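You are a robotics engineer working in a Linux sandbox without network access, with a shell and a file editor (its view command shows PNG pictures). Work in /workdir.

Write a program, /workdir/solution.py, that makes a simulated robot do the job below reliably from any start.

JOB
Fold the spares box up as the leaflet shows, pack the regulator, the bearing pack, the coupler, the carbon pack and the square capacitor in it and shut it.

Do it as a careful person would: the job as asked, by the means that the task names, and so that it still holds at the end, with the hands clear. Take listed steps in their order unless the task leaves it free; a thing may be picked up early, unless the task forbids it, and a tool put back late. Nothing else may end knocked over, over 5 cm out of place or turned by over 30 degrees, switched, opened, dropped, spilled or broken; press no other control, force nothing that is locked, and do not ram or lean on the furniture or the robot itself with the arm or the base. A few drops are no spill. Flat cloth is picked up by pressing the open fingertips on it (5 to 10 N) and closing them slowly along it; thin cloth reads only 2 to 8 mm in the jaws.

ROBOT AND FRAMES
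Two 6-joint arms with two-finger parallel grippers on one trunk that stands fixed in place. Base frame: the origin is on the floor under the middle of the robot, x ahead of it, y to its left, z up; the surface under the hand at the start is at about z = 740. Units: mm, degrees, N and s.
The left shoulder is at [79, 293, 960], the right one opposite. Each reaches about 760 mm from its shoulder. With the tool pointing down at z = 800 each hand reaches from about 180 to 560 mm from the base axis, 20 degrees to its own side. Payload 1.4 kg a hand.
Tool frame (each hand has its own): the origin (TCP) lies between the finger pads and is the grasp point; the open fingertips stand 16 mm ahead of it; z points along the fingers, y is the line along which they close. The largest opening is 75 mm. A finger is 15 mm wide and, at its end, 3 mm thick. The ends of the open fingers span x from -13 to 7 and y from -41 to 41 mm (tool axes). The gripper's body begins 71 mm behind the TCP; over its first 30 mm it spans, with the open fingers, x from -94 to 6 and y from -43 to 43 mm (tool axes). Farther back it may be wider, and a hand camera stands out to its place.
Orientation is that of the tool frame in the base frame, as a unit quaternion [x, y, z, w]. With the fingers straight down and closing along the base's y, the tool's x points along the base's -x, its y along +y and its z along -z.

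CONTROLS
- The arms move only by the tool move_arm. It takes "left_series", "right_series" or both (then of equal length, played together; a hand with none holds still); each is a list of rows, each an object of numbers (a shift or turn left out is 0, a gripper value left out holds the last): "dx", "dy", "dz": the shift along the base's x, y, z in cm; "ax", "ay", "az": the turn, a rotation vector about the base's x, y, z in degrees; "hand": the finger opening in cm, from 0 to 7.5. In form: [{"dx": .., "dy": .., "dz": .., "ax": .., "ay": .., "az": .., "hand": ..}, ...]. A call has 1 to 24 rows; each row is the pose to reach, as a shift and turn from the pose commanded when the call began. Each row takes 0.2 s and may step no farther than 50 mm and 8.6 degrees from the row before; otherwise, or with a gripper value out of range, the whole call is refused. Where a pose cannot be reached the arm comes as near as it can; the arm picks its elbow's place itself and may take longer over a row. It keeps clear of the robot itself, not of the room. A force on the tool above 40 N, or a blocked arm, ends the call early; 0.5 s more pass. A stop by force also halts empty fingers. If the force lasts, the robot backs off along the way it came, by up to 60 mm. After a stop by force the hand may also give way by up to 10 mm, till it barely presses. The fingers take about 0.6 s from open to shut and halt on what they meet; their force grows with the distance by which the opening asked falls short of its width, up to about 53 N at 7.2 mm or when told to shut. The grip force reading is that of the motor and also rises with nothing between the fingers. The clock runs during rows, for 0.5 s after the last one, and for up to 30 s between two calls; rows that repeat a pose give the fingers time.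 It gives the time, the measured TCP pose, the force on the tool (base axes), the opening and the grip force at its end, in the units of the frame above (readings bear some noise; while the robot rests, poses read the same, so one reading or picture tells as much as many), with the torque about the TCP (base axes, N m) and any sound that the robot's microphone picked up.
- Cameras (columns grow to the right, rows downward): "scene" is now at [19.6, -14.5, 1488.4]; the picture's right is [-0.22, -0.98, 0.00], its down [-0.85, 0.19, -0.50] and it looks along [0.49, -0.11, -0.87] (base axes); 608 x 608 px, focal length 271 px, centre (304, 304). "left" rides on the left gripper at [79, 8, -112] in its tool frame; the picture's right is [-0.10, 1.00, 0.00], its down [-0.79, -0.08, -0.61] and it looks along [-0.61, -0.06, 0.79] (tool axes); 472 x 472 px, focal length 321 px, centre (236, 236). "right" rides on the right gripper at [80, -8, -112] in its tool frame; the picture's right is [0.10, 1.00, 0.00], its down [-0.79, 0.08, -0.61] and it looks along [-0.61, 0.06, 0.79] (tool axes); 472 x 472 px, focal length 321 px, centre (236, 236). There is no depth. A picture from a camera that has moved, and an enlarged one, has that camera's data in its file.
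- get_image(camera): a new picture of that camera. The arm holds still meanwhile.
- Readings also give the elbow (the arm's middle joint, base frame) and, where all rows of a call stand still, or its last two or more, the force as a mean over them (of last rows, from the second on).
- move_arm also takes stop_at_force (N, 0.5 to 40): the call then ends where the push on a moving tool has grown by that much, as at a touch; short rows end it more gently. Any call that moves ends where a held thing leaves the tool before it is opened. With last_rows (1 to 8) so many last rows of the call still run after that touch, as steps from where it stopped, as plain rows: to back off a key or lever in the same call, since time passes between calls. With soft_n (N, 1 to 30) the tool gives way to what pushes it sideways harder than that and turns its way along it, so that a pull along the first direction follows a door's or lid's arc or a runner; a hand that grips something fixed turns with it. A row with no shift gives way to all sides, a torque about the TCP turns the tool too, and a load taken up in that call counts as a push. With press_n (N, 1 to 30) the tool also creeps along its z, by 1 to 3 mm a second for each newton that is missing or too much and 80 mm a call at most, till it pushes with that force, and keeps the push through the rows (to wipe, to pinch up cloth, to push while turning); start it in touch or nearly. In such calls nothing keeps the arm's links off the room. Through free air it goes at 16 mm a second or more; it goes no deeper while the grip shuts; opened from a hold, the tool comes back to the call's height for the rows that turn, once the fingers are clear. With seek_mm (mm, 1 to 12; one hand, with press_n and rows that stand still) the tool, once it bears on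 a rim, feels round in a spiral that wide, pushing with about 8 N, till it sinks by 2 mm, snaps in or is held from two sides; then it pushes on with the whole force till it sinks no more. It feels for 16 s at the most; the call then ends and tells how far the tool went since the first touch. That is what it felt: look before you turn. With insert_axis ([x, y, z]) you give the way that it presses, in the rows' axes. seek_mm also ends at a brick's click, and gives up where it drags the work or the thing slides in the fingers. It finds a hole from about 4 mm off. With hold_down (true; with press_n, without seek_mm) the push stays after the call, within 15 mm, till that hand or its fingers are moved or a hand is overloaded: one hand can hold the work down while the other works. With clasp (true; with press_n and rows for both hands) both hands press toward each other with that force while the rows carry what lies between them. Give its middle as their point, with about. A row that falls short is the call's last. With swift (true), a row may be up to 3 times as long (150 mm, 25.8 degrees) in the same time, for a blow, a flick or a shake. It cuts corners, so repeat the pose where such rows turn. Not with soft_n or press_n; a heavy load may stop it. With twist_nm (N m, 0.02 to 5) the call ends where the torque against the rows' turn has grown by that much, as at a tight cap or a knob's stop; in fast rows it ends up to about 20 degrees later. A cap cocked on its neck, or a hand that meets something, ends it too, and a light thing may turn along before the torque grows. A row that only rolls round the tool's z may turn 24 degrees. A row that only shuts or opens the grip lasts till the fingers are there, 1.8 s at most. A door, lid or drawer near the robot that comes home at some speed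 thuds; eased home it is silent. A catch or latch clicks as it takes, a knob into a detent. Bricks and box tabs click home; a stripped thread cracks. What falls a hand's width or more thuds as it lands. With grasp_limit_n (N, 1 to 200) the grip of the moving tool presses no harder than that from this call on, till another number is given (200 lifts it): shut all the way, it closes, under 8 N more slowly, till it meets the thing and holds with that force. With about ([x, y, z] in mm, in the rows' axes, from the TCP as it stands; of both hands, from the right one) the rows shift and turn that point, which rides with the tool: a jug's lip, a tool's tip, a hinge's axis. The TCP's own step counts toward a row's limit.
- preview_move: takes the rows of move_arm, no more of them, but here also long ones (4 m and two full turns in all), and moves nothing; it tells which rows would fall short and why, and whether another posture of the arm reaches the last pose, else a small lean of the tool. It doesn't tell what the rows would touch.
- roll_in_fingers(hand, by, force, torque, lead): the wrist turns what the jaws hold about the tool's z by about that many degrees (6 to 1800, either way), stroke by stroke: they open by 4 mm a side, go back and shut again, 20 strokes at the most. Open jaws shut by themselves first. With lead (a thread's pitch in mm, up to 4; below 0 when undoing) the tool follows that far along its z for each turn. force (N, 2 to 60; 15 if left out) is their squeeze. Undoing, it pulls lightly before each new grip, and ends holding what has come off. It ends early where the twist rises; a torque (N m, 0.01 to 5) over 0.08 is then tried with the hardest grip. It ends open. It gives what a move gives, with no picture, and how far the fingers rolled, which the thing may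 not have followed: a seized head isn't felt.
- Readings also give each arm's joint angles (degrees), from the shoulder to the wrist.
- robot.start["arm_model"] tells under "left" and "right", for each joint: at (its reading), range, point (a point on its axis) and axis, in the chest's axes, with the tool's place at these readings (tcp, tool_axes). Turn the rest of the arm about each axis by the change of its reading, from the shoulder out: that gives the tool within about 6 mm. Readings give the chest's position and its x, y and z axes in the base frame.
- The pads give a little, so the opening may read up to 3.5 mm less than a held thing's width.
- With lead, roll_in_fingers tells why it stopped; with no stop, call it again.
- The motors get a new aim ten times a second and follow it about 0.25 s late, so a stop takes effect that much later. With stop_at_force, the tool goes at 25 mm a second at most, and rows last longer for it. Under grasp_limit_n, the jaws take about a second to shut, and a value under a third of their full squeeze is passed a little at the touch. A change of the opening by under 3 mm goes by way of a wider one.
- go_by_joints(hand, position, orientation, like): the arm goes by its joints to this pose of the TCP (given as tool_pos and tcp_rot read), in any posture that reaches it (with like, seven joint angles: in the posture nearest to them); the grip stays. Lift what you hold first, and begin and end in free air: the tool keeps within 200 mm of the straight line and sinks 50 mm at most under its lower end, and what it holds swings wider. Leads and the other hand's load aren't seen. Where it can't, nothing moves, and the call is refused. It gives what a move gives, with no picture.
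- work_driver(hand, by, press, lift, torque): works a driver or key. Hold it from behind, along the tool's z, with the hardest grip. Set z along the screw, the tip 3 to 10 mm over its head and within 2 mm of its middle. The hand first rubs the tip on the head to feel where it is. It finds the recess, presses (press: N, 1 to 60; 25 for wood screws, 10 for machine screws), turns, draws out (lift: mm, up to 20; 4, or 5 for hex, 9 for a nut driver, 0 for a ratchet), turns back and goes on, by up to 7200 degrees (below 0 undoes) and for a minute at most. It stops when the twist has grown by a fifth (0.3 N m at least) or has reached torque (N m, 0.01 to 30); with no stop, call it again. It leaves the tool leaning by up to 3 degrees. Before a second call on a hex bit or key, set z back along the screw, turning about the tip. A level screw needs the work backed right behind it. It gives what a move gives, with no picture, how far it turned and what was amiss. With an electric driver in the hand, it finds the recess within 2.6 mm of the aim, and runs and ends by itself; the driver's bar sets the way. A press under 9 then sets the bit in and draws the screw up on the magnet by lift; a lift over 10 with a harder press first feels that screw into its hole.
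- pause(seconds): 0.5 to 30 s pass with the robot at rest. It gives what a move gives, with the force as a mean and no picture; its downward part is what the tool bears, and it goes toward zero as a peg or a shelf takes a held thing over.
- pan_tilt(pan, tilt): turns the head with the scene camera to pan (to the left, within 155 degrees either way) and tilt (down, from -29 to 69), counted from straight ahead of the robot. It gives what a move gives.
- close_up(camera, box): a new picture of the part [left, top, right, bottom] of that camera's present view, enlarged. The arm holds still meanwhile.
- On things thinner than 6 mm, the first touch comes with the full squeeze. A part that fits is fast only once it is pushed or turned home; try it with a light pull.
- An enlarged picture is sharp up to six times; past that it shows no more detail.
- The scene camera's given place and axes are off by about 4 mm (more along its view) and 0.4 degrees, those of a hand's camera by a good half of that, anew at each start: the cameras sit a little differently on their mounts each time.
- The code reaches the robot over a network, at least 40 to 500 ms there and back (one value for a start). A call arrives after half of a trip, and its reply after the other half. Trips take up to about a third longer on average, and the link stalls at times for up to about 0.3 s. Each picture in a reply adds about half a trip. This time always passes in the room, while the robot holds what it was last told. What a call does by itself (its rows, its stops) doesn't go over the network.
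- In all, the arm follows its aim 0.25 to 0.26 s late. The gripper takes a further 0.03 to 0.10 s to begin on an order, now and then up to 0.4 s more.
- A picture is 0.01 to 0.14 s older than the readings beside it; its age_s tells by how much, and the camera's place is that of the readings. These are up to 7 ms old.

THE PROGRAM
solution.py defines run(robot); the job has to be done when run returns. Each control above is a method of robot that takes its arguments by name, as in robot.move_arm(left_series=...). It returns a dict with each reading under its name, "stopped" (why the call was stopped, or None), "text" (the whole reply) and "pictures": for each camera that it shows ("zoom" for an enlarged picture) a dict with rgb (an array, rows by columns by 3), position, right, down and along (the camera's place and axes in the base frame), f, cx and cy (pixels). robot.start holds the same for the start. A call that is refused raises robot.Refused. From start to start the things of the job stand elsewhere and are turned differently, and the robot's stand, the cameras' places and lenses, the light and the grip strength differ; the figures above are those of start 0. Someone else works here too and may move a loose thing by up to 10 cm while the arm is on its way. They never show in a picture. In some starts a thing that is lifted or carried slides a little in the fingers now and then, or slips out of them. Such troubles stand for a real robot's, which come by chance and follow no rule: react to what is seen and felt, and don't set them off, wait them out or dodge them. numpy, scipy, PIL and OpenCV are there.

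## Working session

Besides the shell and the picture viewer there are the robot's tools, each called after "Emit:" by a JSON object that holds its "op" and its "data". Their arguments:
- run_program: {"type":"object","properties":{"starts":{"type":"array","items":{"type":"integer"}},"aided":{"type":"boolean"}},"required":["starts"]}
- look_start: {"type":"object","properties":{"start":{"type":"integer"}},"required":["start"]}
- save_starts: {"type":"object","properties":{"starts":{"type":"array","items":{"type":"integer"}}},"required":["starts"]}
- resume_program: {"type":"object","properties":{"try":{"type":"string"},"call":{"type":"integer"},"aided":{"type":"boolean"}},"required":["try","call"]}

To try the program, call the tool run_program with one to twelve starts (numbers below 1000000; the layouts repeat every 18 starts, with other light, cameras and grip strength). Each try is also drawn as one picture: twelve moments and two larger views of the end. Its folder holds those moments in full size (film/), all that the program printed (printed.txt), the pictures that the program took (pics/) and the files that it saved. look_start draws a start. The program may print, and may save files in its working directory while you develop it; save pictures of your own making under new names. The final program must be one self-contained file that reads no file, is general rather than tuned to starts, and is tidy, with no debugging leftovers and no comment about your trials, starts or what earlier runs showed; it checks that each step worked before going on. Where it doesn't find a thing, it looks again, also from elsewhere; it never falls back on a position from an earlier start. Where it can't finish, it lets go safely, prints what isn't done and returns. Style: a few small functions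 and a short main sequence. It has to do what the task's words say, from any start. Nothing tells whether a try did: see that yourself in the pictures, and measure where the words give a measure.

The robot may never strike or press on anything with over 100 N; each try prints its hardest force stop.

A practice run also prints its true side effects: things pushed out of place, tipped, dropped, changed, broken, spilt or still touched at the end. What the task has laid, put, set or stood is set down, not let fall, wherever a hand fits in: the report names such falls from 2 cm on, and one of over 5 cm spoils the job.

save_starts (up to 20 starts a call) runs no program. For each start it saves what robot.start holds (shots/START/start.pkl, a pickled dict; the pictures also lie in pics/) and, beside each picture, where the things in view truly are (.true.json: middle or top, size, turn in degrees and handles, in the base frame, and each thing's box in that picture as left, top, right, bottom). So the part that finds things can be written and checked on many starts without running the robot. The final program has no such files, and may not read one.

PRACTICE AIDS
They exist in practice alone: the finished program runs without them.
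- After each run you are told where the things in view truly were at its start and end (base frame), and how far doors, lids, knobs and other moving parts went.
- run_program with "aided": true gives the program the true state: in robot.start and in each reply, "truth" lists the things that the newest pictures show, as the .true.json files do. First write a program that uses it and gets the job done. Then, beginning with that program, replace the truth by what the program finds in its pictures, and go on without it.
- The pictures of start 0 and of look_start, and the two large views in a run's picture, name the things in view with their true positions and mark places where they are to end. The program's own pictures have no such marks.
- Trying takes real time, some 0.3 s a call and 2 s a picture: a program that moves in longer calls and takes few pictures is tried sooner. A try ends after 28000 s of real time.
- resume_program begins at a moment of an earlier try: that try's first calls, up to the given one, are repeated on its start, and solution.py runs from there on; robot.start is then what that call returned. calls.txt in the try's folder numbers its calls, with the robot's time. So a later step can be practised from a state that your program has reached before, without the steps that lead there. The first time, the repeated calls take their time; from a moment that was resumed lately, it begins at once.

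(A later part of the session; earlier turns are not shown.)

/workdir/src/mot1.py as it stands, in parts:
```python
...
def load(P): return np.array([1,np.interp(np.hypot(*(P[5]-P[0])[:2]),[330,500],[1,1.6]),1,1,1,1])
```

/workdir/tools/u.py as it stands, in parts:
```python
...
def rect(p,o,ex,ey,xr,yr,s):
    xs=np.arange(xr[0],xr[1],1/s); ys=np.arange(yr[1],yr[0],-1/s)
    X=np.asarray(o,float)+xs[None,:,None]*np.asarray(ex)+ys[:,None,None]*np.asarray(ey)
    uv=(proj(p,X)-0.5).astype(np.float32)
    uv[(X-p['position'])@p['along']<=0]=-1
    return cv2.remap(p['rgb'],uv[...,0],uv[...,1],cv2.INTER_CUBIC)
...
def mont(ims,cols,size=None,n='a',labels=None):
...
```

View /workdir/view/a.png

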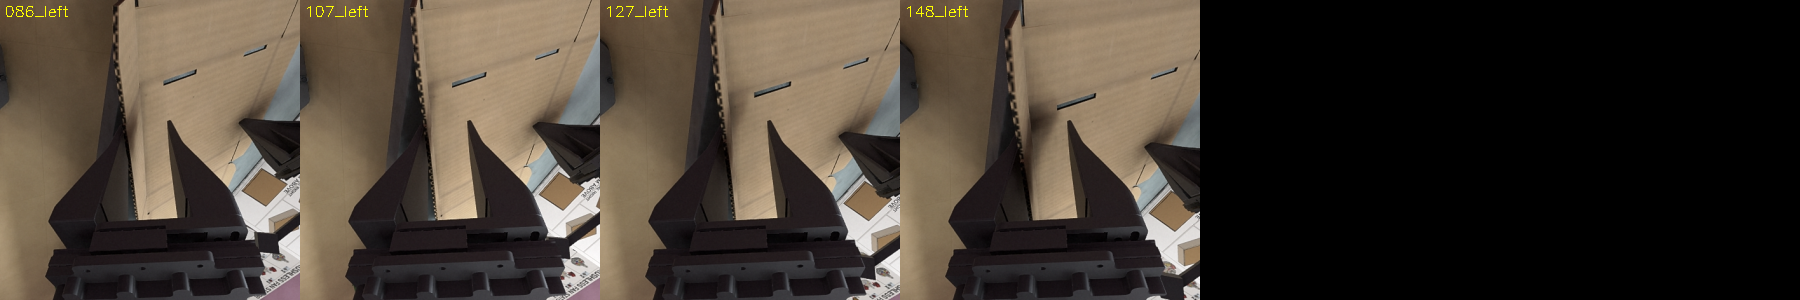

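```bash
cd /workdir; ls runs/014_start12 runs/014_start12/film; cat runs/014_start12/printed.txt | head -60; cat tools/force.py; python3 tools/force.py 014 left 60 150 | head -60
```

```text
runs/014_start12:
calls.txt
film
film.png
log.jsonl
pics
printed.txt
solution.py

runs/014_start12/film:
00_59s.png
01_64s.png
02_75s.png
03_84s.png
04_89s.png
05_95s.png
06_108s.png
07_116s.png
08_122s.png
09_130s.png
10_157s.png
11_158s.png
[57] box [418.0, -110.0, 741.0] 154.0 t0 rs=15.9
20 [-3.   0.3  3.7] .0] 154.0 t0 rs=27.0
30 [-1.8  0.5  0.2] .0] 154.0 t0 rs=32.3
40 [ 0.5  0.4 -3.3] .0 t0 ls=0.3 rs=36.7
50 [ 3.9  0.2 -5.8] w=0.3 ls=0.5 rs=41.1
60 [ 5.8 -0.1 -6.9] .0 t0 ls=0.5 rs=47.8
released [70] box [418.0, -110.0, 741.0] 154.0 t0 ls=0.5 rs=23.1
[71] box [418.0, -110.0, 741.0] 154.0 t0 ls=0.5 rs=23.1
30 [-5.7 -0.4  3.1] .0 t0 ls=0.5 rs=38.0
40 [-4.5 -0.6  0.3] .0 t0 ls=0.5 rs=44.3
50 [-0.3 -0.8 -3.2] w=0.3 ls=0.5 rs=46.6
60 [ 3.  -0.8 -5.7] w=0.3 ls=0.6 rs=49.9
70 [ 5.2 -0.9 -6.7] .0 t0 ls=0.6 rs=55.2
80 [ 8.1 -2.  -6.4] w=0.3 ls=0.6 rs=58.8
90 [11.9 -2.8 -8.7] .0 t0 ls=0.7 rs=61.2
released [88] box [419.0, -110.0, 741.0] 154.0 t0 ls=0.7 rs=39.3
[89] box [419.0, -110.0, 741.0] 154.0 t0 ls=0.7 rs=39.3
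60 [-0.7 -2.9 -0.5] .0 t0 ls=0.7 rs=57.8
70 [ 3.3 -3.  -2.7] .0 t0 ls=0.7 rs=59.0
80 [ 7.5 -3.2 -5.4] .0 t0 ls=0.7 rs=61.1
90 [11.8 -3.  -8.6] .0 t0 ls=0.7 rs=61.6
100 [ 14.9  -3.8 -10.9] .0 t0 ls=0.7 rs=63.2
110 [ 17.9  -4.1 -14.3] .0 t0 ls=0.7 rs=62.6
120 [ 20.4  -5.1 -17.3] .0 t0 ls=0.7 rs=62.7
released [106] box [420.0, -109.0, 741.0] 153.0 t0 ls=0.7 rs=52.5
[107] box [420.0, -109.0, 741.0] 153.0 t0 ls=0.7 rs=52.5
90 [10.2 -6.9 -9.3] .0 t0 ls=0.7 rs=61.8
100 [ 14.4  -6.2 -10.7] .0 t0 ls=0.7 rs=62.6
110 [ 17.5  -6.  -14.2] .0 t0 ls=0.7 rs=62.6
120 [ 20.1  -6.3 -17. ] .0 t0 ls=0.7 rs=62.6
130 [ 22.5  -6.7 -19.7] .0 t0 ls=0.7 rs=61.8
140 [ 24.1  -7.8 -21.2] .0 t0 ls=0.7 rs=61.0
150 [ 25.9  -7.9 -19.6] .0 t0 ls=0.7 rs=61.3
released [124] box [421.0, -109.0, 741.0] 153.0 t0 ls=0.7 rs=56.6
[125] box [421.0, -109.0, 741.0] 153.0 t0 ls=0.7 rs=56.6
[126] box [421.0, -109.0, 741.0] 153.0 t0 ls=0.7 rs=56.4
import sys,glob
for f in('base0','kin','mot1'): exec(open(f'src/{f}.py').read())
run=sorted(glob.glob(f'runs/{sys.argv[1]}*'))[-1]; h=sys.argv[2]; a,bb=int(sys.argv[3]),int(sys.argv[4])
L=[json.loads(l) for l in open(run+'/log.jsonl')]; prev=None
for d in L:
    if 'left_tool_pos' not in d: continue
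    q=np.delete(d[h+'_joint angles'],2)
    if a<=d['n']<=bb:
        T={t['name']:t for t in d['truth']}; B=rot(Z,T['spares box']['yaw'])
        qc=ik(h,*map(np.array,d['cmd'][h]),q)[0]; p,R,J,P=fk(h,q); band=np.array(d['band'][h])*load(P)
        dq=q-prev; s=np.clip(dq/0.2,-1,1); e=qc-q-(band[0]+(band[1]-band[0])*(s+1)/2)
        sd=np.radians(0.25+(1-abs(s))*band[1])*KP
        Jt=(J[:3]+np.cross(J[3:].T,R@TIP).T)/1000
        A=Jt.T/sd[:,None]; F=np.linalg.lstsq(A,np.radians(e)*KP/sd,rcond=None)[0]
        print(d['n'],'dq',dq,'e',e,'F',B.T@F,'res',round(np.linalg.norm(A@F-np.radians(e)*KP/sd),1),'read',-B.T@d[h+'_ft_force'],[t['now'] for t in T.values() if abs(t.get('now',0))>.4])
    prev=q
61 dq [-0.3 -0.6 -0.8  1.7 -0.4  0. ] e [-0.4 -1.3 -1.3 -4.2  1.4 -0.7] F [-1.7  0.   3.3] res 1.5 read [-4.7  0.3  9.6] [32.3]
63 dq [-0.5 -0.5 -1.4  2.6 -0.6 -0.1] e [-0.4 -1.5 -1.1 -4.8  1.7 -0.9] F [-1.7 -0.   4.2] res 1.1 read [-4.5 -0.4 10.1] [36.7]
65 dq [-0.2 -0.3 -1.3  2.4 -0.3 -0.5] e [-0.5 -1.7 -1.2 -4.9  1.6 -0.7] F [-1.4  0.1  4.8] res 2.1 read [-4.4 -0.6 10. ] [0.5, 41.1]
67 dq [-0.5 -0.1 -1.3  1.8 -0.4 -0.4] e [-0.5 -2.3 -1.3 -5.3  1.7 -0.7] F [-2.8 -0.   3.2] res 2.0 read [-5.6 -1.4  9. ] [0.5, 47.8]
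70 dq [ 1.2  1.8  5.1 -8.   1.3  1.7] e [ 0.2  0.1 -0.3 -0.1 -0.1 -0.2] F [-0.1  0.1 -0.1] res 1.5 read [ 2.   0.9 -5. ] [0.5, 23.1]
71 dq [ 0.1  0.   0.1 -0.4  0.1  0.1] e [0.3 1.4 0.2 0.3 0.5 0.3] F [ 0.  -0.2 -0.3] res 1.3 read [ 2.4  0.4 -3.7] [0.5, 23.1]
73 dq [-0.5 -1.1 -1.4  1.3 -0.1 -1.2] e [ 0.2 -1.1 -1.1 -3.9  0.7 -0.3] F [-0.9  1.   3.1] res 1.3 read [-4.8  0.9  7.8] [0.5, 38.0]
75 dq [-0.3 -0.4 -1.4  2.3 -0.1  0. ] e [-0.2 -1.4 -0.9 -4.2  0.5 -1.1] F [-1.   0.3  4. ] res 1.4 read [-3.3 -0.4  9.8] [0.5, 44.3]
77 dq [-0.4 -0.3 -1.2  2.3 -0.6 -0.1] e [-0.1 -1.6 -1.1 -4.2  1.4 -1.1] F [-0.5  0.1  5.1] res 0.8 read [-3.8 -0.3  9.9] [0.5, 46.6]
79 dq [-0.2 -0.1 -1.1  1.7 -0.4 -0.8] e [-0.4 -2.2 -1.4 -4.5  1.5 -0.4] F [-1.4  0.   4.2] res 2.5 read [-4.8 -0.1 10.5] [0.6, 49.9]
81 dq [-0.6  0.1 -1.1  1.4 -0.9  0.1] e [-0.2 -2.5 -1.5 -4.8  2.1 -1.5] F [-0.1 -0.3  7.1] res 1.1 read [-7.2  0.4  6.7] [0.6, 55.2]
83 dq [-0.2  0.1 -1.1  1.4  0.2 -0.3] e [-0.5 -0.9 -1.7 -5.   0.5 -0.8] F [-3.8  0.8  0.5] res 2.4 read [-11.4   1.7   1.7] [0.6, 58.8]
85 dq [-0.2  0.6 -1.2  1.5  0.  -0.3] e [-0.7 -0.5 -1.8 -5.4  1.5 -0.7] F [-4.8 -0.1  0.1] res 2.5 read [-15.1   3.5  -2.6] [0.7, 61.2]
88 dq [ 1.4 -0.8  5.3 -5.4  1.   1.7] e [-0.1  0.1 -0.7 -0.3  0.1 -0.3] F [-0.6 -0.  -0.4] res 2.8 read [ 6.1 -3.1  3.7] [0.7, 39.3]
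89 dq [ 0.   0.   0.1 -0.2  0.1  0. ] e [ 0.3 -1.3 -0.2 -0.1  0.7  0.8] F [ 3.6 -0.1  6.1] res 0.6 read [ 6.6 -1.7  3.1] [0.7, 39.3]
91 dq [-0.8 -0.4 -2.3  1.4  0.  -1.2] e [-0.  -1.1 -1.1 -4.6 -0.2 -0.4] F [-1.9  1.1  2.5] res 1.5 read [-4.9  0.2 10.1] [0.7, 57.8]
93 dq [-0.1  0.  -0.8  1.3 -0.3 -0.1] e [-0.5 -1.2 -1.5 -4.8  1.1 -0.1] F [-2.2  0.4  3. ] res 1.7 read [-8.6  1.2  6. ] [0.7, 59.0]
95 dq [-0.4  0.4 -1.5  2.3 -0.7 -0.1] e [-0.4 -0.6 -1.3 -5.9  1.4 -0.8] F [-5.1  0.2 -0. ] res 0.7 read [-14.1   3.8  -3. ] [0.7, 61.1]
97 dq [-0.3  0.8 -0.9  0.6 -0.5 -0.2] e [-0.5 -0.5 -1.7 -5.4  1.8 -0.8] F [-4.7 -0.2  0.4] res 1.9 read [-14.1   3.3  -2.6] [0.7, 61.6]
99 dq [-0.2  0.8 -1.1  0.8  0.1 -0.1] e [-0.7 -0.3 -1.8 -5.6  0.7 -1.6] F [-5.5 -0.  -1. ] res 2.5 read [-15.7   2.1  -3.6] [0.7, 63.2]
101 dq [-0.2  1.4 -1.4  0.9 -0.2 -0.3] e [-0.8 -0.5 -1.6 -6.7  2.3 -0.9] F [-6.3 -0.6 -0.6] res 1.8 read [-14.2   2.9  -2.2] [0.7, 62.6]
103 dq [-0.5  1.3 -1.   0.3 -0.6 -0.3] e [-0.7 -0.5 -1.7 -7.3  2.3 -0.8] F [-6.6 -0.4 -0.8] res 2.6 read [-14.6   3.6  -3.6] [0.7, 62.7]
106 dq [ 1.3 -3.4  4.4 -2.2  1.5  1.5] e [-0.1 -0.9 -0.3 -2.  -0.  -0.6] F [-0.1  0.6  2.4] res 2.1 read [ 7.7 -2.5  5.4] [0.7, 52.5]
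107 dq [ 0.1 -0.1  0.1 -0.1  0.1  0.1] e [ 0.  -1.6  0.2 -2.7  0.6 -0.1] F [0.4 0.3 4.1] res 1.4 read [ 7.6 -2.6  5.7] [0.7, 52.5]
109 dq [-0.8  0.2 -1.1  0.3 -0.5 -1.3] e [-0.2 -0.7 -1.6 -5.4  1.2 -0.4] F [-3.8  0.3  1.3] res 2.4 read [-13.2   3.5  -0.8] [0.7, 61.8]
111 dq [-0.3  0.5 -0.7  0.6 -0.5 -0.2] e [-0.3 -0.2 -2.1 -5.4  1.2 -0.5] F [-4.9  0.2 -0.5] res 4.3 read [-13.8   3.4  -2.8] [0.7, 62.6]
113 dq [-0.1  1.5 -1.6  1.1  0.  -0.1] e [-0.7 -0.5 -1.7 -6.7  1.1 -1.2] F [-6.1 -0.1 -0.7] res 0.9 read [-15.2   2.6  -3.1] [0.7, 62.6]
115 dq [-0.3  1.2 -1.   0.  -0.3 -0.2] e [-0.6 -0.4 -1.8 -5.3  2.1 -0.6] F [-5.  -0.6 -0.1] res 3.1 read [-14.    3.3  -3.6] [0.7, 62.6]
117 dq [-0.2  1.4 -1.   0.2 -0.1 -0.3] e [-0.6 -0.4 -1.7 -7.2  1.6 -0.4] F [-6.4  0.5 -1.5] res 3.7 read [-13.9   1.9  -3.3] [0.7, 61.8]
119 dq [-0.3  1.3 -0.9  0.1 -0.2 -0.3] e [-0.6 -0.3 -1.6 -5.9  2.3 -0.1] F [-4.6 -0.9 -0.2] res 4.2 read [-13.    1.8  -4.3] [0.7, 61.0]
121 dq [-0.1  0.8 -0.8  0.3  0.   0. ] e [-0.8  0.3 -1.4 -6.6  0.7 -1.3] F [-7.7 -0.  -4.4] res 0.4 read [-16.4   3.   -6.6] [0.7, 61.3]
124 dq [ 0.8 -4.1  3.4  0.2  0.3  1.1] e [-0.1 -1.2 -0.8 -4.6  0.5 -0.4] F [-2.   0.8  2.6] res 2.3 read [ 8.5 -2.5  6.4] [0.7, 56.6]
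125 dq [ 0.1 -0.1  0.1  0.   0.2  0.1] e [ 0.  -1.9 -0.3 -2.9  0.3  0.1] F [0.8 0.7 4.7] res 1.3 read [ 7.  -3.1  7.9] [0.7, 56.6]
126 dq [ 0.1 -0.3  0.2  0.   0.2  0. ] e [-0.1 -0.8 -1.1 -2.9  0.1  0.7] F [-1.9  1.   1.8] res 1.2 read [ 5.5 -1.5  6. ] [0.7, 56.4]
```

View /workdir/start0/pics/000_scene.png

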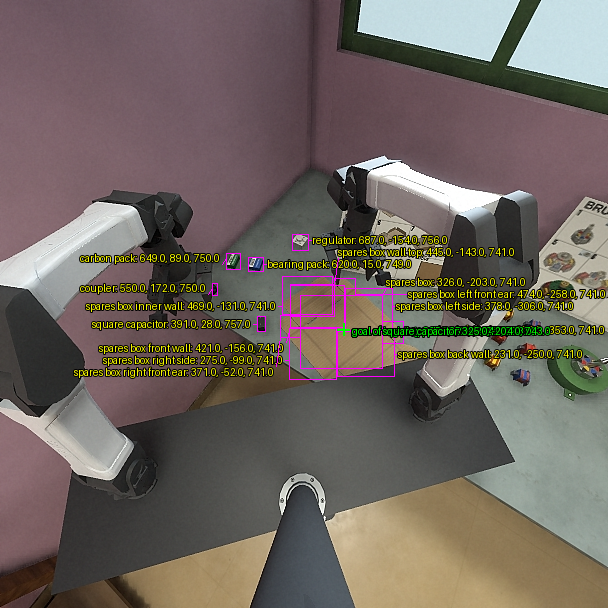

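```bash
cd /workdir; python3 -c "
import sys; sys.path.insert(0,'tools')
from u import *
print(Image.open('runs/014_start12/film/07_116s.png').size)
mont(['runs/014_start12/film/07_116s.png','runs/014_start12/film/09_130s.png','runs/014_start12/pics/127_left.png'],3,640)
"
```

```text
(640, 400)
```

View /workdir/view/a.png

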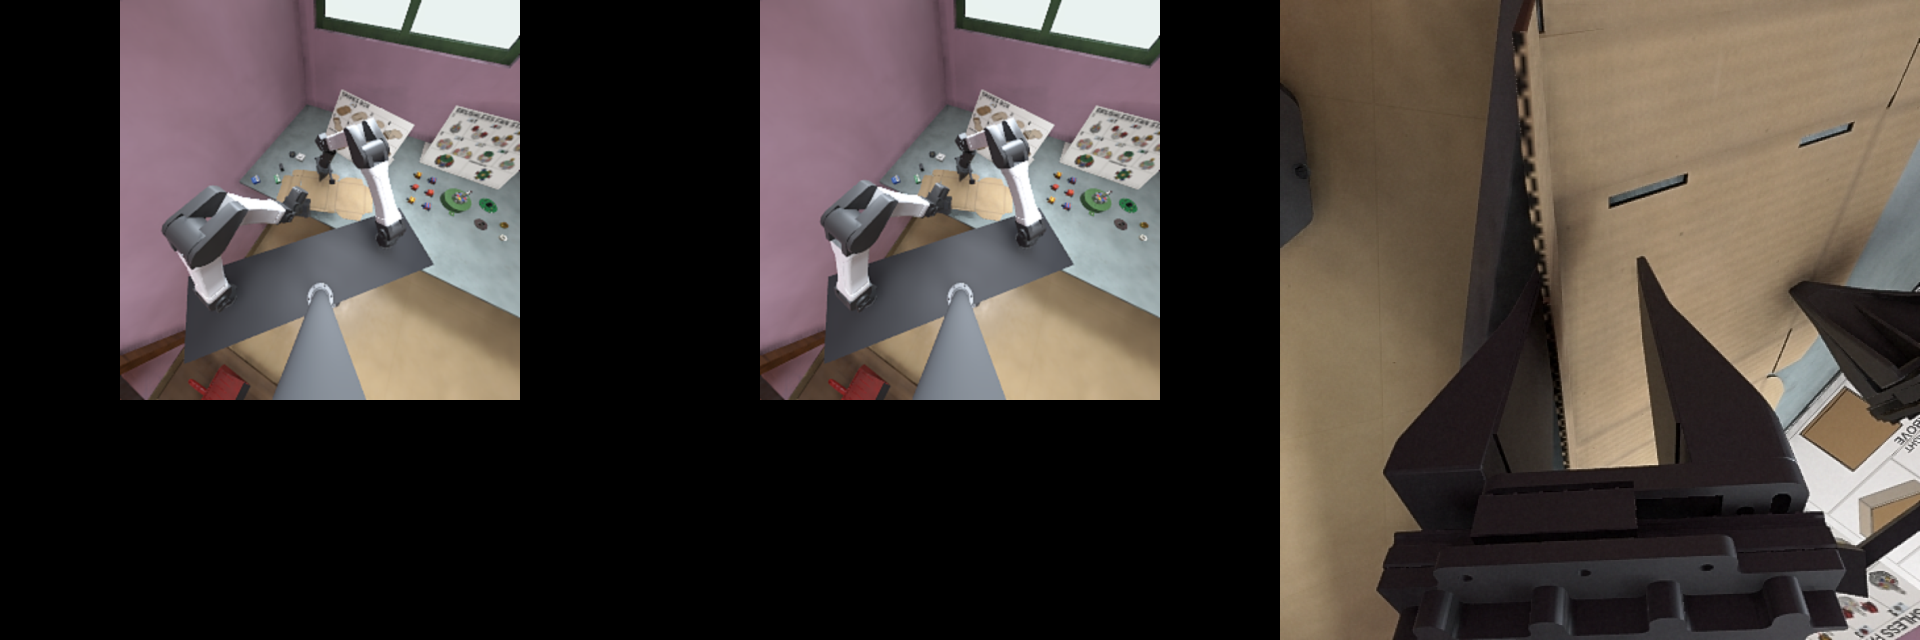

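```bash
cd /workdir; grep -h PREVIEW -A2 runs/*/printed.txt | cut -c1-420 | head -12; python3 - <<'E'
import json,glob
f=glob.glob('shots/12/**/*scene.true.json',recursive=True)[0]
T=json.load(open(f))
T=T if isinstance(T,list) else T.get('things',T)
for t in T[:22]: print(json.dumps(t)[:330])
E
cat tools/lay.py; python3 tools/lay.py | cut -c1-220
```

```text
PREVIEW left hand would fall short: row 1 (row 1: the arm would meet the other arm; short by 7.0 mm and 1.0 degrees; another posture of the arm reaches the last pose)
Traceback (most recent call last):
--
    if 'short' in pv['text'] and 'no row' not in pv['text'].lower(): print('PREVIEW',pv['text'][:400]); raise Short()
                                                                                                        ^^^^^^^^^^^^^
<run_path>.Short
--
PREVIEW left hand would fall short: row 2, 3, 4, 5 (row 2: the arm would meet the robot's body; short by 6.0 mm and 0.0 degrees; no clear posture reaches the last pose from here; it does with the tool turned by [6.0, 14.0, 0.0] degrees about the base axes)
Traceback (most recent call last):
--
{"name": "spares box", "centre": [421.0, -156.0, 741.0], "size": [183.0, 163.0, 3.0], "yaw": 153.0, "tilt": 0, "foot_top_z": [740.0, 743.0], "box": [278, 265, 330, 315]}
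{"name": "regulator", "centre": [669.0, -109.0, 756.0], "size": [44.0, 44.0, 32.0], "yaw": -48.0, "tilt": 0, "foot_top_z": [740.0, 772.0], "box": [267, 233, 282, 247]}
{"name": "spares box inside", "top": [420.0, -157.0, 743.0], "size": [156.0, 126.0], "yaw": 153.0}
{"name": "bearing pack", "centre": [592.0, 174.0, 749.0], "size": [40.0, 40.0, 18.0], "yaw": 11.0, "tilt": 0, "foot_top_z": [740.0, 758.0]}
{"name": "coupler", "centre": [712.0, -67.0, 750.0], "size": [40.0, 40.0, 21.0], "yaw": 134.0, "tilt": 0, "foot_top_z": [740.0, 761.0], "box": [257, 229, 267, 240]}
{"name": "carbon pack", "centre": [556.0, 54.0, 750.0], "size": [50.0, 28.0, 20.0], "yaw": 9.0, "tilt": 0, "foot_top_z": [740.0, 760.0], "box": [234, 265, 247, 281]}
{"name": "square capacitor", "centre": [629.0, 18.0, 757.0], "size": [38.0, 20.0, 34.0], "yaw": -178.0, "tilt": 0, "foot_top_z": [740.0, 774.0], "box": [241, 248, 250, 261]}
{"name": "spares box back wall", "centre": [373.0, -250.0, 741.0], "moves": "turns", "axis": [-0.89, 0.46, 0.0], "pivot": [384.0, -228.0, 741.0], "now": -0.0, "shut_open": [90.0, 0.0], "box": [325, 271, 343, 317]}
{"name": "spares box left back ear", "centre": [476.0, -302.0, 741.0], "handles": [[458.0, -316.0, 741.0]], "moves": "turns", "axis": [-0.89, 0.46, 0.0], "pivot": [489.0, -278.0, 741.0], "now": 0.0, "shut_open": [90.0, 0.0], "box": [330, 261, 345, 272]}
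{"name": "spares box lid", "centre": [327.0, -339.0, 741.0], "moves": "turns", "axis": [-0.89, 0.46, 0.0], "pivot": [362.0, -271.0, 741.0], "now": 0.0, "shut_open": [90.0, 0.0], "box": [339, 273, 385, 322]}
{"name": "spares box right back ear", "centre": [270.0, -197.0, 741.0], "handles": [[265.0, -217.0, 741.0]], "moves": "turns", "axis": [-0.89, 0.46, 0.0], "pivot": [282.0, -172.0, 741.0], "now": 0.0, "shut_open": [90.0, 0.0], "box": [322, 315, 340, 329]}
{"name": "spares box left side", "centre": [524.0, -209.0, 741.0], "moves": "turns", "axis": [-0.46, -0.89, 0.0], "pivot": [502.0, -198.0, 741.0], "now": 0.0, "shut_open": [90.0, 0.0], "box": [289, 255, 331, 270]}
{"name": "spares box right side", "centre": [318.0, -103.0, 741.0], "moves": "turns", "axis": [0.46, 0.89, 0.0], "pivot": [339.0, -114.0, 741.0], "now": 0.0, "shut_open": [90.0, 0.0], "box": [276, 308, 324, 327]}
{"name": "spares box left lid wing", "centre": [419.0, -390.0, 741.0], "handles": [[426.0, -406.0, 741.0]], "moves": "turns", "axis": [-0.46, -0.89, 0.0], "pivot": [404.0, -379.0, 741.0], "now": 0.0, "shut_open": [90.0, 0.0], "box": [345, 266, 382, 278]}
{"name": "spares box right lid wing", "centre": [232.0, -294.0, 741.0], "handles": [[215.0, -298.0, 741.0]], "moves": "turns", "axis": [0.46, 0.89, 0.0], "pivot": [249.0, -300.0, 741.0], "now": 0.0, "shut_open": [90.0, 0.0], "box": [341, 316, 382, 332]}
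{"name": "spares box front wall", "centre": [469.0, -62.0, 741.0], "moves": "turns", "axis": [0.89, -0.46, 0.0], "pivot": [458.0, -83.0, 741.0], "now": -0.0, "shut_open": [90.0, 0.0], "box": [264, 263, 288, 308]}
import json,pickle,glob
for s in range(18):
    T={}
    for c in ('scene','left','right'):
        for t in json.load(open(f'shots/{s}/pics/000_{c}.true.json'))['things']: T[t['name']]=t
    d=pickle.load(open(f'shots/{s}/start.pkl','rb'))
    print('---',s,d['left_tool_pos'],d['right_tool_pos'],d['head pan, tilt'],d['chest position'])
    for n,t in T.items():
        if 'moves' in t: continue
        print('  ',n,t.get('centre',t.get('top')),t['size'],t['yaw'])
    print('   parts:',[n[11:] for n,t in T.items() if 'moves' in t])
--- 0 [362.9, 164.6, 951.3] [362.5, -216.4, 950.3] [-12.5, 60.1] [-0.1, -0.0, 959.9]
   spares box [326.0, -203.0, 741.0] [183.0, 163.0, 3.0] 116.0
   regulator [687.0, -154.0, 756.0] [44.0, 44.0, 32.0] 138.0
   spares box inside [325.0, -204.0, 743.0] [156.0, 126.0] 116.0
   bearing pack [620.0, 15.0, 749.0] [40.0, 40.0, 18.0] 155.0
   coupler [550.0, 172.0, 750.0] [40.0, 40.0, 21.0] -149.0
   carbon pack [649.0, 89.0, 750.0] [50.0, 28.0, 20.0] 154.0
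   square capacitor [391.0, 28.0, 757.0] [38.0, 20.0, 34.0] -9.0
   parts: ['front wall', 'left side', 'wall top', 'left front ear', 'back wall', 'inner wall', 'right side', 'left back ear', 'right front ear']
--- 1 [319.6, 340.5, 949.3] [269.2, 29.3, 951.8] [32.4, 59.3] [-0.1, -0.0, 959.9]
   spares box [404.0, 148.0, 741.0] [183.0, 163.0, 3.0] -156.0
   regulator [249.0, 387.0, 756.0] [44.0, 44.0, 32.0] 84.0
   spares box inside [404.0, 147.0, 743.0] [156.0, 126.0] -156.0
   bearing pack [390.0, 407.0, 749.0] [40.0, 40.0, 18.0] 67.0
   carbon pack [457.0, 584.0, 750.0] [50.0, 28.0, 20.0] -24.0
   square capacitor [427.0, 492.0, 757.0] [38.0, 20.0, 34.0] -147.0
   parts: ['inner wall', 'wall top', 'right back ear', 'right side', 'front wall', 'left front ear', 'right front ear', 'right lid wing', 'back wall', 'lid']
--- 2 [317.8, 98.9, 951.3] [293.1, -158.8, 1024.2] [-8.4, 60.7] [-0.1, 0.0, 960.0]
   spares box [343.0, -84.0, 741.0] [183.0, 163.0, 3.0] 141.0
   regulator [463.0, 138.0, 756.0] [44.0, 44.0, 32.0] 114.0
   spares box inside [342.0, -85.0, 743.0] [156.0, 126.0] 141.0
   bearing pack [611.0, -112.0, 749.0] [40.0, 40.0, 18.0] -46.0
   coupler [500.0, -18.0, 753.0] [40.0, 40.0, 21.0] 96.0
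   carbon pack [565.0, 58.0, 750.0] [50.0, 28.0, 20.0] 173.0
   square capacitor [655.0, -41.0, 757.0] [38.0, 20.0, 34.0] -104.0
   parts: ['right front ear', 'right side', 'wall top', 'front wall', 'inner wall', 'back wall', 'left back ear', 'lid', 'right back ear']
--- 3 [294.2, 165.4, 973.4] [300.1, -145.8, 1018.6] [4.4, 61.9] [-0.1, 0.0, 960.0]
   spares box [325.0, -72.0, 741.0] [183.0, 163.0, 3.0] 146.0
   regulator [578.0, -85.0, 756.0] [44.0, 44.0, 32.0] 69.0
   spares box inside [324.0, -74.0, 743.0] [156.0, 126.0] 146.0
   bearing pack [466.0, 173.0, 749.0] [40.0, 40.0, 18.0] 76.0
   coupler [389.0, 74.0, 753.0] [40.0, 40.0, 21.0] 165.0
   carbon pack [714.0, -14.0, 750.0] [50.0, 28.0, 20.0] -122.0
   square capacitor [571.0, 58.0, 757.0] [38.0, 20.0, 34.0] -144.0
   parts: ['right front ear', 'back wall', 'inner wall', 'wall top', 'front wall', 'left back ear', 'right side', 'left side', 'lid']
--- 4 [269.9, 42.6, 991.0] [282.1, -178.8, 1008.0] [-8.2, 58.0] [0.1, -0.1, 960.0]
   spares box [413.0, -227.0, 742.0] [183.0, 163.0, 3.0] 134.0
   regulator [464.0, 94.0, 756.0] [44.0, 44.0, 32.0] -163.0
   spares box inside [411.0, -228.0, 743.0] [156.0, 126.0] 134.0
   bearing pack [489.0, -71.0, 752.0] [40.0, 40.0, 18.0] 68.0
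   coupler [539.0, 154.0, 750.0] [40.0, 40.0, 21.0] 140.0
   carbon pack [628.0, -97.0, 750.0] [50.0, 28.0, 20.0] 116.0
   square capacitor [524.0, 46.0, 757.0] [38.0, 20.0, 34.0] -17.0
   parts: ['right back ear', 'right side', 'back wall', 'right lid wing', 'right front ear', 'lid', 'front wall', 'wall top', 'left back ear']
--- 5 [357.6, 176.4, 951.2] [361.4, -159.8, 950.6] [-8.0, 64.1] [0.1, 0.0, 960.0]
   spares box [293.0, -178.0, 741.0] [183.0, 163.0, 3.0] 105.0
   regulator [404.0, 62.0, 756.0] [44.0, 44.0, 32.0] 53.0
   spares box inside [291.0, -178.0, 743.0] [156.0, 126.0] 105.0
   bearing pack [528.0, -106.0, 749.0] [40.0, 40.0, 18.0] 90.0
   coupler [483.0, 199.0, 750.0] [40.0, 40.0, 21.0] -28.0
   carbon pack [524.0, 20.0, 750.0] [50.0, 28.0, 20.0] -108.0
   square capacitor [629.0, 114.0, 757.0] [38.0, 20.0, 34.0] 180.0
   parts: ['front wall', 'wall top', 'inner wall', 'right front ear', 'left front ear', 'right side', 'left side', 'back wall', 'left back ear']
--- 6 [321.2, 87.0, 951.5] [318.0, -235.0, 950.0] [-17.1, 60.3] [-0.0, 0.0, 959.9]
   spares box [312.0, -229.0, 741.0] [183.0, 163.0, 3.0] 135.0
   regulator [481.0, -77.0, 756.0] [44.0, 44.0, 32.0] 26.0
   spares box inside [311.0, -230.0, 743.0] [156.0, 126.0] 135.0
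   bearing pack [446.0, 87.0, 749.0] [40.0, 40.0, 18.0] 81.0
   coupler [699.0, -25.0, 750.0] [40.0, 40.0, 21.0] 36.0
   carbon pack [523.0, 21.0, 750.0] [50.0, 28.0, 20.0] 45.0
   square capacitor [576.0, -109.0, 757.0] [38.0, 20.0, 34.0] 165.0
   parts: ['back wall', 'left side', 'front wall', 'right side', 'wall top', 'left back ear', 'left front ear', 'inner wall', 'right front ear']
--- 7 [323.4, 95.1, 949.7] [341.0, -199.8, 949.3] [-13.6, 62.9] [-0.0, 0.2, 960.0]
   spares box [286.0, -194.0, 741.0] [183.0, 163.0, 3.0] 116.0
   regulator [587.0, -215.0, 756.0] [44.0, 44.0, 32.0] 161.0
   spares box inside [285.0, -195.0, 743.0] [156.0, 126.0] 116.0
   bearing pack [478.0, 105.0, 749.0] [40.0, 40.0, 18.0] -82.0
   coupler [533.0, 18.0, 750.0] [40.0, 40.0, 21.0] -125.0
   carbon pack [401.0, 28.0, 750.0] [50.0, 28.0, 20.0] 179.0
   square capacitor [338.0, 58.0, 757.0] [38.0, 20.0, 34.0] 3.0
   parts: ['front wall', 'wall top', 'left side', 'left front ear', 'inner wall', 'right front ear', 'right side', 'back wall', 'left back ear']
--- 8 [269.1, 41.2, 976.6] [283.9, -175.6, 1006.7] [-13.8, 59.4] [0.0, -0.0, 960.0]
   spares box [359.0, -240.0, 741.0] [183.0, 163.0, 3.0] 143.0
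   regulator [460.0, 32.0, 756.0] [44.0, 44.0, 32.0] -64.0
   spares box inside [358.0, -242.0, 743.0] [156.0, 126.0] 143.0
   bearing pack [530.0, -60.0, 749.0] [40.0, 40.0, 18.0] 123.0
   coupler [645.0, -119.0, 750.0] [40.0, 40.0, 21.0] -136.0
   carbon pack [618.0, 67.0, 750.0] [50.0, 28.0, 20.0] 40.0
   square capacitor [667.0, -9.0, 757.0] [38.0, 20.0, 34.0] 34.0
   parts: ['right side', 'right front ear', 'right back ear', 'front wall', 'back wall', 'wall top', 'inner wall', 'left side', 'right lid wing']
--- 9 [262.3, 84.8, 1016.2] [357.4, -166.7, 950.3] [-12.6, 61.6] [0.1, 0.1, 960.0]
   spares box [270.0, -163.0, 741.0] [183.0, 163.0, 3.0] 172.0
   regulator [673.0, -111.0, 756.0] [44.0, 44.0, 32.0] -20.0
   spares box inside [269.0, -165.0, 743.0] [156.0, 126.0] 172.0
   bearing pack [558.0, -21.0, 749.0] [40.0, 40.0, 18.0] 1.0
   coupler [499.0, -57.0, 750.0] [40.0, 40.0, 21.0] 131.0
   carbon pack [686.0, 62.0, 750.0] [50.0, 28.0, 20.0] -29.0
   leaflet [541.0, -368.0, 873.0] [420.0, 193.0, 265.0] -129.0
   parts: ['left side', 'left front ear', 'left back ear', 'front wall', 'back wall', 'wall top', 'inner wall', 'left lid wing', 'lid']
--- 10 [268.9, 43.1, 952.1] [330.8, -217.1, 997.8] [-10.3, 62.6] [-0.0, -0.0, 960.1]
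   spares box [331.0, -257.0, 741.0] [183.0, 163.0, 3.0] 150.0
   regulator [460.0, 14.0, 756.0] [44.0, 44.0, 32.0] -110.0
   spares box inside [330.0, -259.0, 743.0] [156.0, 126.0] 150.0
   bearing pack [515.0, 163.0, 749.0] [40.0, 40.0, 18.0] 37.0
   coupler [527.0, 77.0, 750.0] [40.0, 40.0, 21.0] -37.0
   carbon pack [543.0, -181.0, 750.0] [50.0, 28.0, 20.0] 49.0
   square capacitor [296.0, -30.0, 757.0] [38.0, 20.0, 34.0] -84.0
   parts: ['right front ear', 'front wall', 'wall top', 'right side', 'inner wall', 'left side', 'back wall', 'left front ear', 'right back ear']
--- 11 [252.7, 101.5, 1009.0] [296.9, -154.2, 1014.4] [-7.5, 58.7] [-0.0, 0.1, 960.2]
   spares box [426.0, -128.0, 741.0] [183.0, 163.0, 3.0] 157.0
   regulator [594.0, -36.0, 758.0] [44.0, 44.0, 32.0] -60.0
   spares box inside [426.0, -130.0, 743.0] [156.0, 126.0] 157.0
   bearing pack [527.0, 163.0, 749.0] [40.0, 40.0, 18.0] 126.0
   coupler [687.0, 18.0, 750.0] [40.0, 40.0, 21.0] -49.0
   carbon pack [639.0, -129.0, 750.0] [50.0, 28.0, 20.0] 124.0
   square capacitor [619.0, 102.0, 757.0] [38.0, 20.0, 34.0] -25.0
   parts: ['right back ear', 'right side', 'back wall', 'right front ear', 'right lid wing', 'lid', 'front wall', 'left back ear', 'wall top']
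--- 12 [255.1, 106.8, 1015.5] [382.9, -236.3, 950.6] [-18.0, 63.5] [-0.1, 0.1, 960.1]
   spares box [421.0, -156.0, 741.0] [183.0, 163.0, 3.0] 153.0
   regulator [669.0, -109.0, 756.0] [44.0, 44.0, 32.0] -48.0
   spares box inside [420.0, -157.0, 743.0] [156.0, 126.0] 153.0
   bearing pack [592.0, 174.0, 749.0] [40.0, 40.0, 18.0] 11.0
   coupler [712.0, -67.0, 750.0] [40.0, 40.0, 21.0] 134.0
   carbon pack [556.0, 54.0, 750.0] [50.0, 28.0, 20.0] 9.0
   square capacitor [629.0, 18.0, 757.0] [38.0, 20.0, 34.0] -178.0
   parts: ['back wall', 'left back ear', 'lid', 'right back ear', 'left side', 'right side', 'left lid wing', 'right lid wing', 'front wall']
--- 13 [272.4, 41.3, 950.3] [313.3, -239.8, 1011.1] [-14.4, 59.3] [-0.1, 0.1, 960.2]
   spares box [360.0, -249.0, 741.0] [183.0, 163.0, 3.0] 106.0
   regulator [484.0, 112.0, 756.0] [44.0, 44.0, 32.0] -60.0
   spares box inside [359.0, -250.0, 743.0] [156.0, 126.0] 106.0
   bearing pack [667.0, -133.0, 749.0] [40.0, 40.0, 18.0] -138.0
   coupler [689.0, -18.0, 750.0] [40.0, 40.0, 21.0] -136.0
   carbon pack [454.0, 15.0, 750.0] [50.0, 28.0, 20.0] -94.0
   square capacitor [616.0, -204.0, 757.0] [38.0, 20.0, 34.0] 68.0
   parts: ['right side', 'back wall', 'right back ear', 'right front ear', 'left side', 'left back ear', 'front wall', 'lid', 'wall top']
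--- 14 [316.9, 101.4, 973.2] [369.3, -253.0, 950.2] [-14.8, 61.2] [0.0, 0.0, 960.1]
   spares box [300.0, -248.0, 741.0] [183.0, 163.0, 3.0] 145.0
   regulator [441.0, 86.0, 756.0] [44.0, 44.0, 32.0] 101.0
   spares box inside [299.0, -250.0, 743.0] [156.0, 126.0] 145.0
   bearing pack [506.0, 18.0, 749.0] [40.0, 40.0, 18.0] -5.0
   coupler [531.0, 113.0, 750.0] [40.0, 40.0, 21.0] -92.0
   carbon pack [675.0, -10.0, 750.0] [50.0, 28.0, 20.0] 106.0
   square capacitor [539.0, -152.0, 757.0] [38.0, 20.0, 34.0] 40.0
   parts: ['left side', 'left front ear', 'front wall', 'wall top', 'inner wall', 'left back ear', 'back wall', 'right side', 'right front ear']
--- 15 [323.6, 86.4, 951.4] [341.0, -202.1, 950.2] [-11.5, 56.1] [-0.0, 0.0, 960.1]
   spares box [415.0, -277.0, 741.0] [183.0, 163.0, 3.0] 136.0
   regulator [663.0, 3.0, 756.0] [44.0, 44.0, 32.0] -107.0
   spares box inside [414.0, -279.0, 743.0] [156.0, 126.0] 136.0
   bearing pack [489.0, -28.0, 749.0] [40.0, 40.0, 18.0] -41.0
   coupler [594.0, -128.0, 750.0] [40.0, 40.0, 21.0] -36.0
   carbon pack [523.0, 70.0, 750.0] [50.0, 28.0, 20.0] 176.0
   square capacitor [723.0, -107.0, 757.0] [38.0, 20.0, 34.0] -56.0
   parts: ['right side', 'right front ear', 'right back ear', 'front wall', 'back wall', 'wall top', 'inner wall', 'right lid wing', 'left side']
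--- 16 [205.5, 504.4, 949.8] [292.1, -161.4, 990.0] [2.4, 60.7] [0.0, -0.0, 960.0]
   spares box [369.0, -113.0, 741.0] [183.0, 163.0, 3.0] 104.0
   regulator [482.0, 88.0, 756.0] [44.0, 44.0, 32.0] 113.0
   spares box inside [367.0, -113.0, 743.0] [156.0, 126.0] 104.0
   bearing pack [609.0, 59.0, 749.0] [40.0, 40.0, 18.0] 83.0
   coupler [647.0, -115.0, 750.0] [40.0, 40.0, 21.0] 22.0
   carbon pack [581.0, 200.0, 750.0] [50.0, 28.0, 20.0] 9.0
   square capacitor [693.0, 4.0, 757.0] [38.0, 20.0, 34.0] 114.0
   parts: ['back wall', 'left back ear', 'lid', 'left side', 'right back ear', 'left lid wing', 'right side', 'right lid wing', 'front wall']
--- 17 [323.9, 92.6, 950.9] [344.4, -193.5, 950.2] [2.3, 55.4] [0.1, 0.0, 959.9]
   spares box [384.0, -181.0, 741.0] [183.0, 163.0, 3.0] 141.0
   regulator [672.0, 33.0, 756.0] [44.0, 44.0, 32.0] -40.0
   spares box inside [383.0, -182.0, 743.0] [156.0, 126.0] 141.0
   bearing pack [467.0, 43.0, 749.0] [40.0, 40.0, 18.0] 160.0
   coupler [583.0, -45.0, 750.0] [40.0, 40.0, 21.0] 137.0
   carbon pack [682.0, -113.0, 750.0] [50.0, 28.0, 20.0] -57.0
   square capacitor [349.0, 13.0, 757.0] [38.0, 20.0, 34.0] -161.0
   parts: ['back wall', 'right side', 'right back ear', 'right front ear', 'front wall', 'left side', 'left back ear', 'wall top', 'lid']
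```

```bash
cd /workdir; cat tools/top.py; python3 - <<'E'
import sys; sys.path.insert(0,'tools')
from u import *
import pickle
ims=[]
for s in range(18):
    p=pickle.load(open(f'shots/{s}/start.pkl','rb'))['pictures']['scene']; p={k:(np.array(v) if isinstance(v,list) else v) for k,v in p.items()}
    im=rect(p,[0,0,740],[0,-1,0],[1,0,0],(-650,750),(-50,1000),0.235)
    ims.append(im)
mont(ims,6,None,labels=list(range(18)))
E
```

```text
import sys; sys.path.insert(0,'tools')
from u import *
H=[(0,-182),(87,-182),(89,-130),(93,-130),(94,-138),(128,-138),(138,-118),(140,-78),(140,78),(138,114),(128,134),(88,134),(110,150),(128,180),(128,261),(87,276),(83,283),(72,323),(0,323)]
OUT=np.array(H+[(-x,y) for x,y in H[::-1]],float)
ims=[]
for s in range(18):
    p=load(f'shots/{s}/pics/000_scene')
    sc=0.25
    im=rect(p,[0,0,740],[0,-1,0],[1,0,0],(-700,700),(-150,1050),sc)
    P=lambda x,y:(int((-y+700)*sc),int((1050-x)*sc))
    T={}
    for c in ('scene','left','right'):
        for t in json.load(open(f'shots/{s}/pics/000_{c}.true.json'))['things']: T[t['name']]=t
    b=T['spares box']; a=np.radians(b['yaw']); R=np.array([[np.cos(a),-np.sin(a)],[np.sin(a),np.cos(a)]])
    cv2.polylines(im,[np.array([P(*q) for q in OUT@R.T+b['centre'][:2]])],True,(255,255,0))
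    for y in (300,-300): cv2.circle(im,P(60,y),4,(255,0,0),-1)
    for n,t in T.items():
        if 'spares' not in n: cv2.circle(im,P(*t['centre'][:2]),6,(0,255,255),1)
    ims.append(im)
mont(ims,5,labels=list(range(18)))
```

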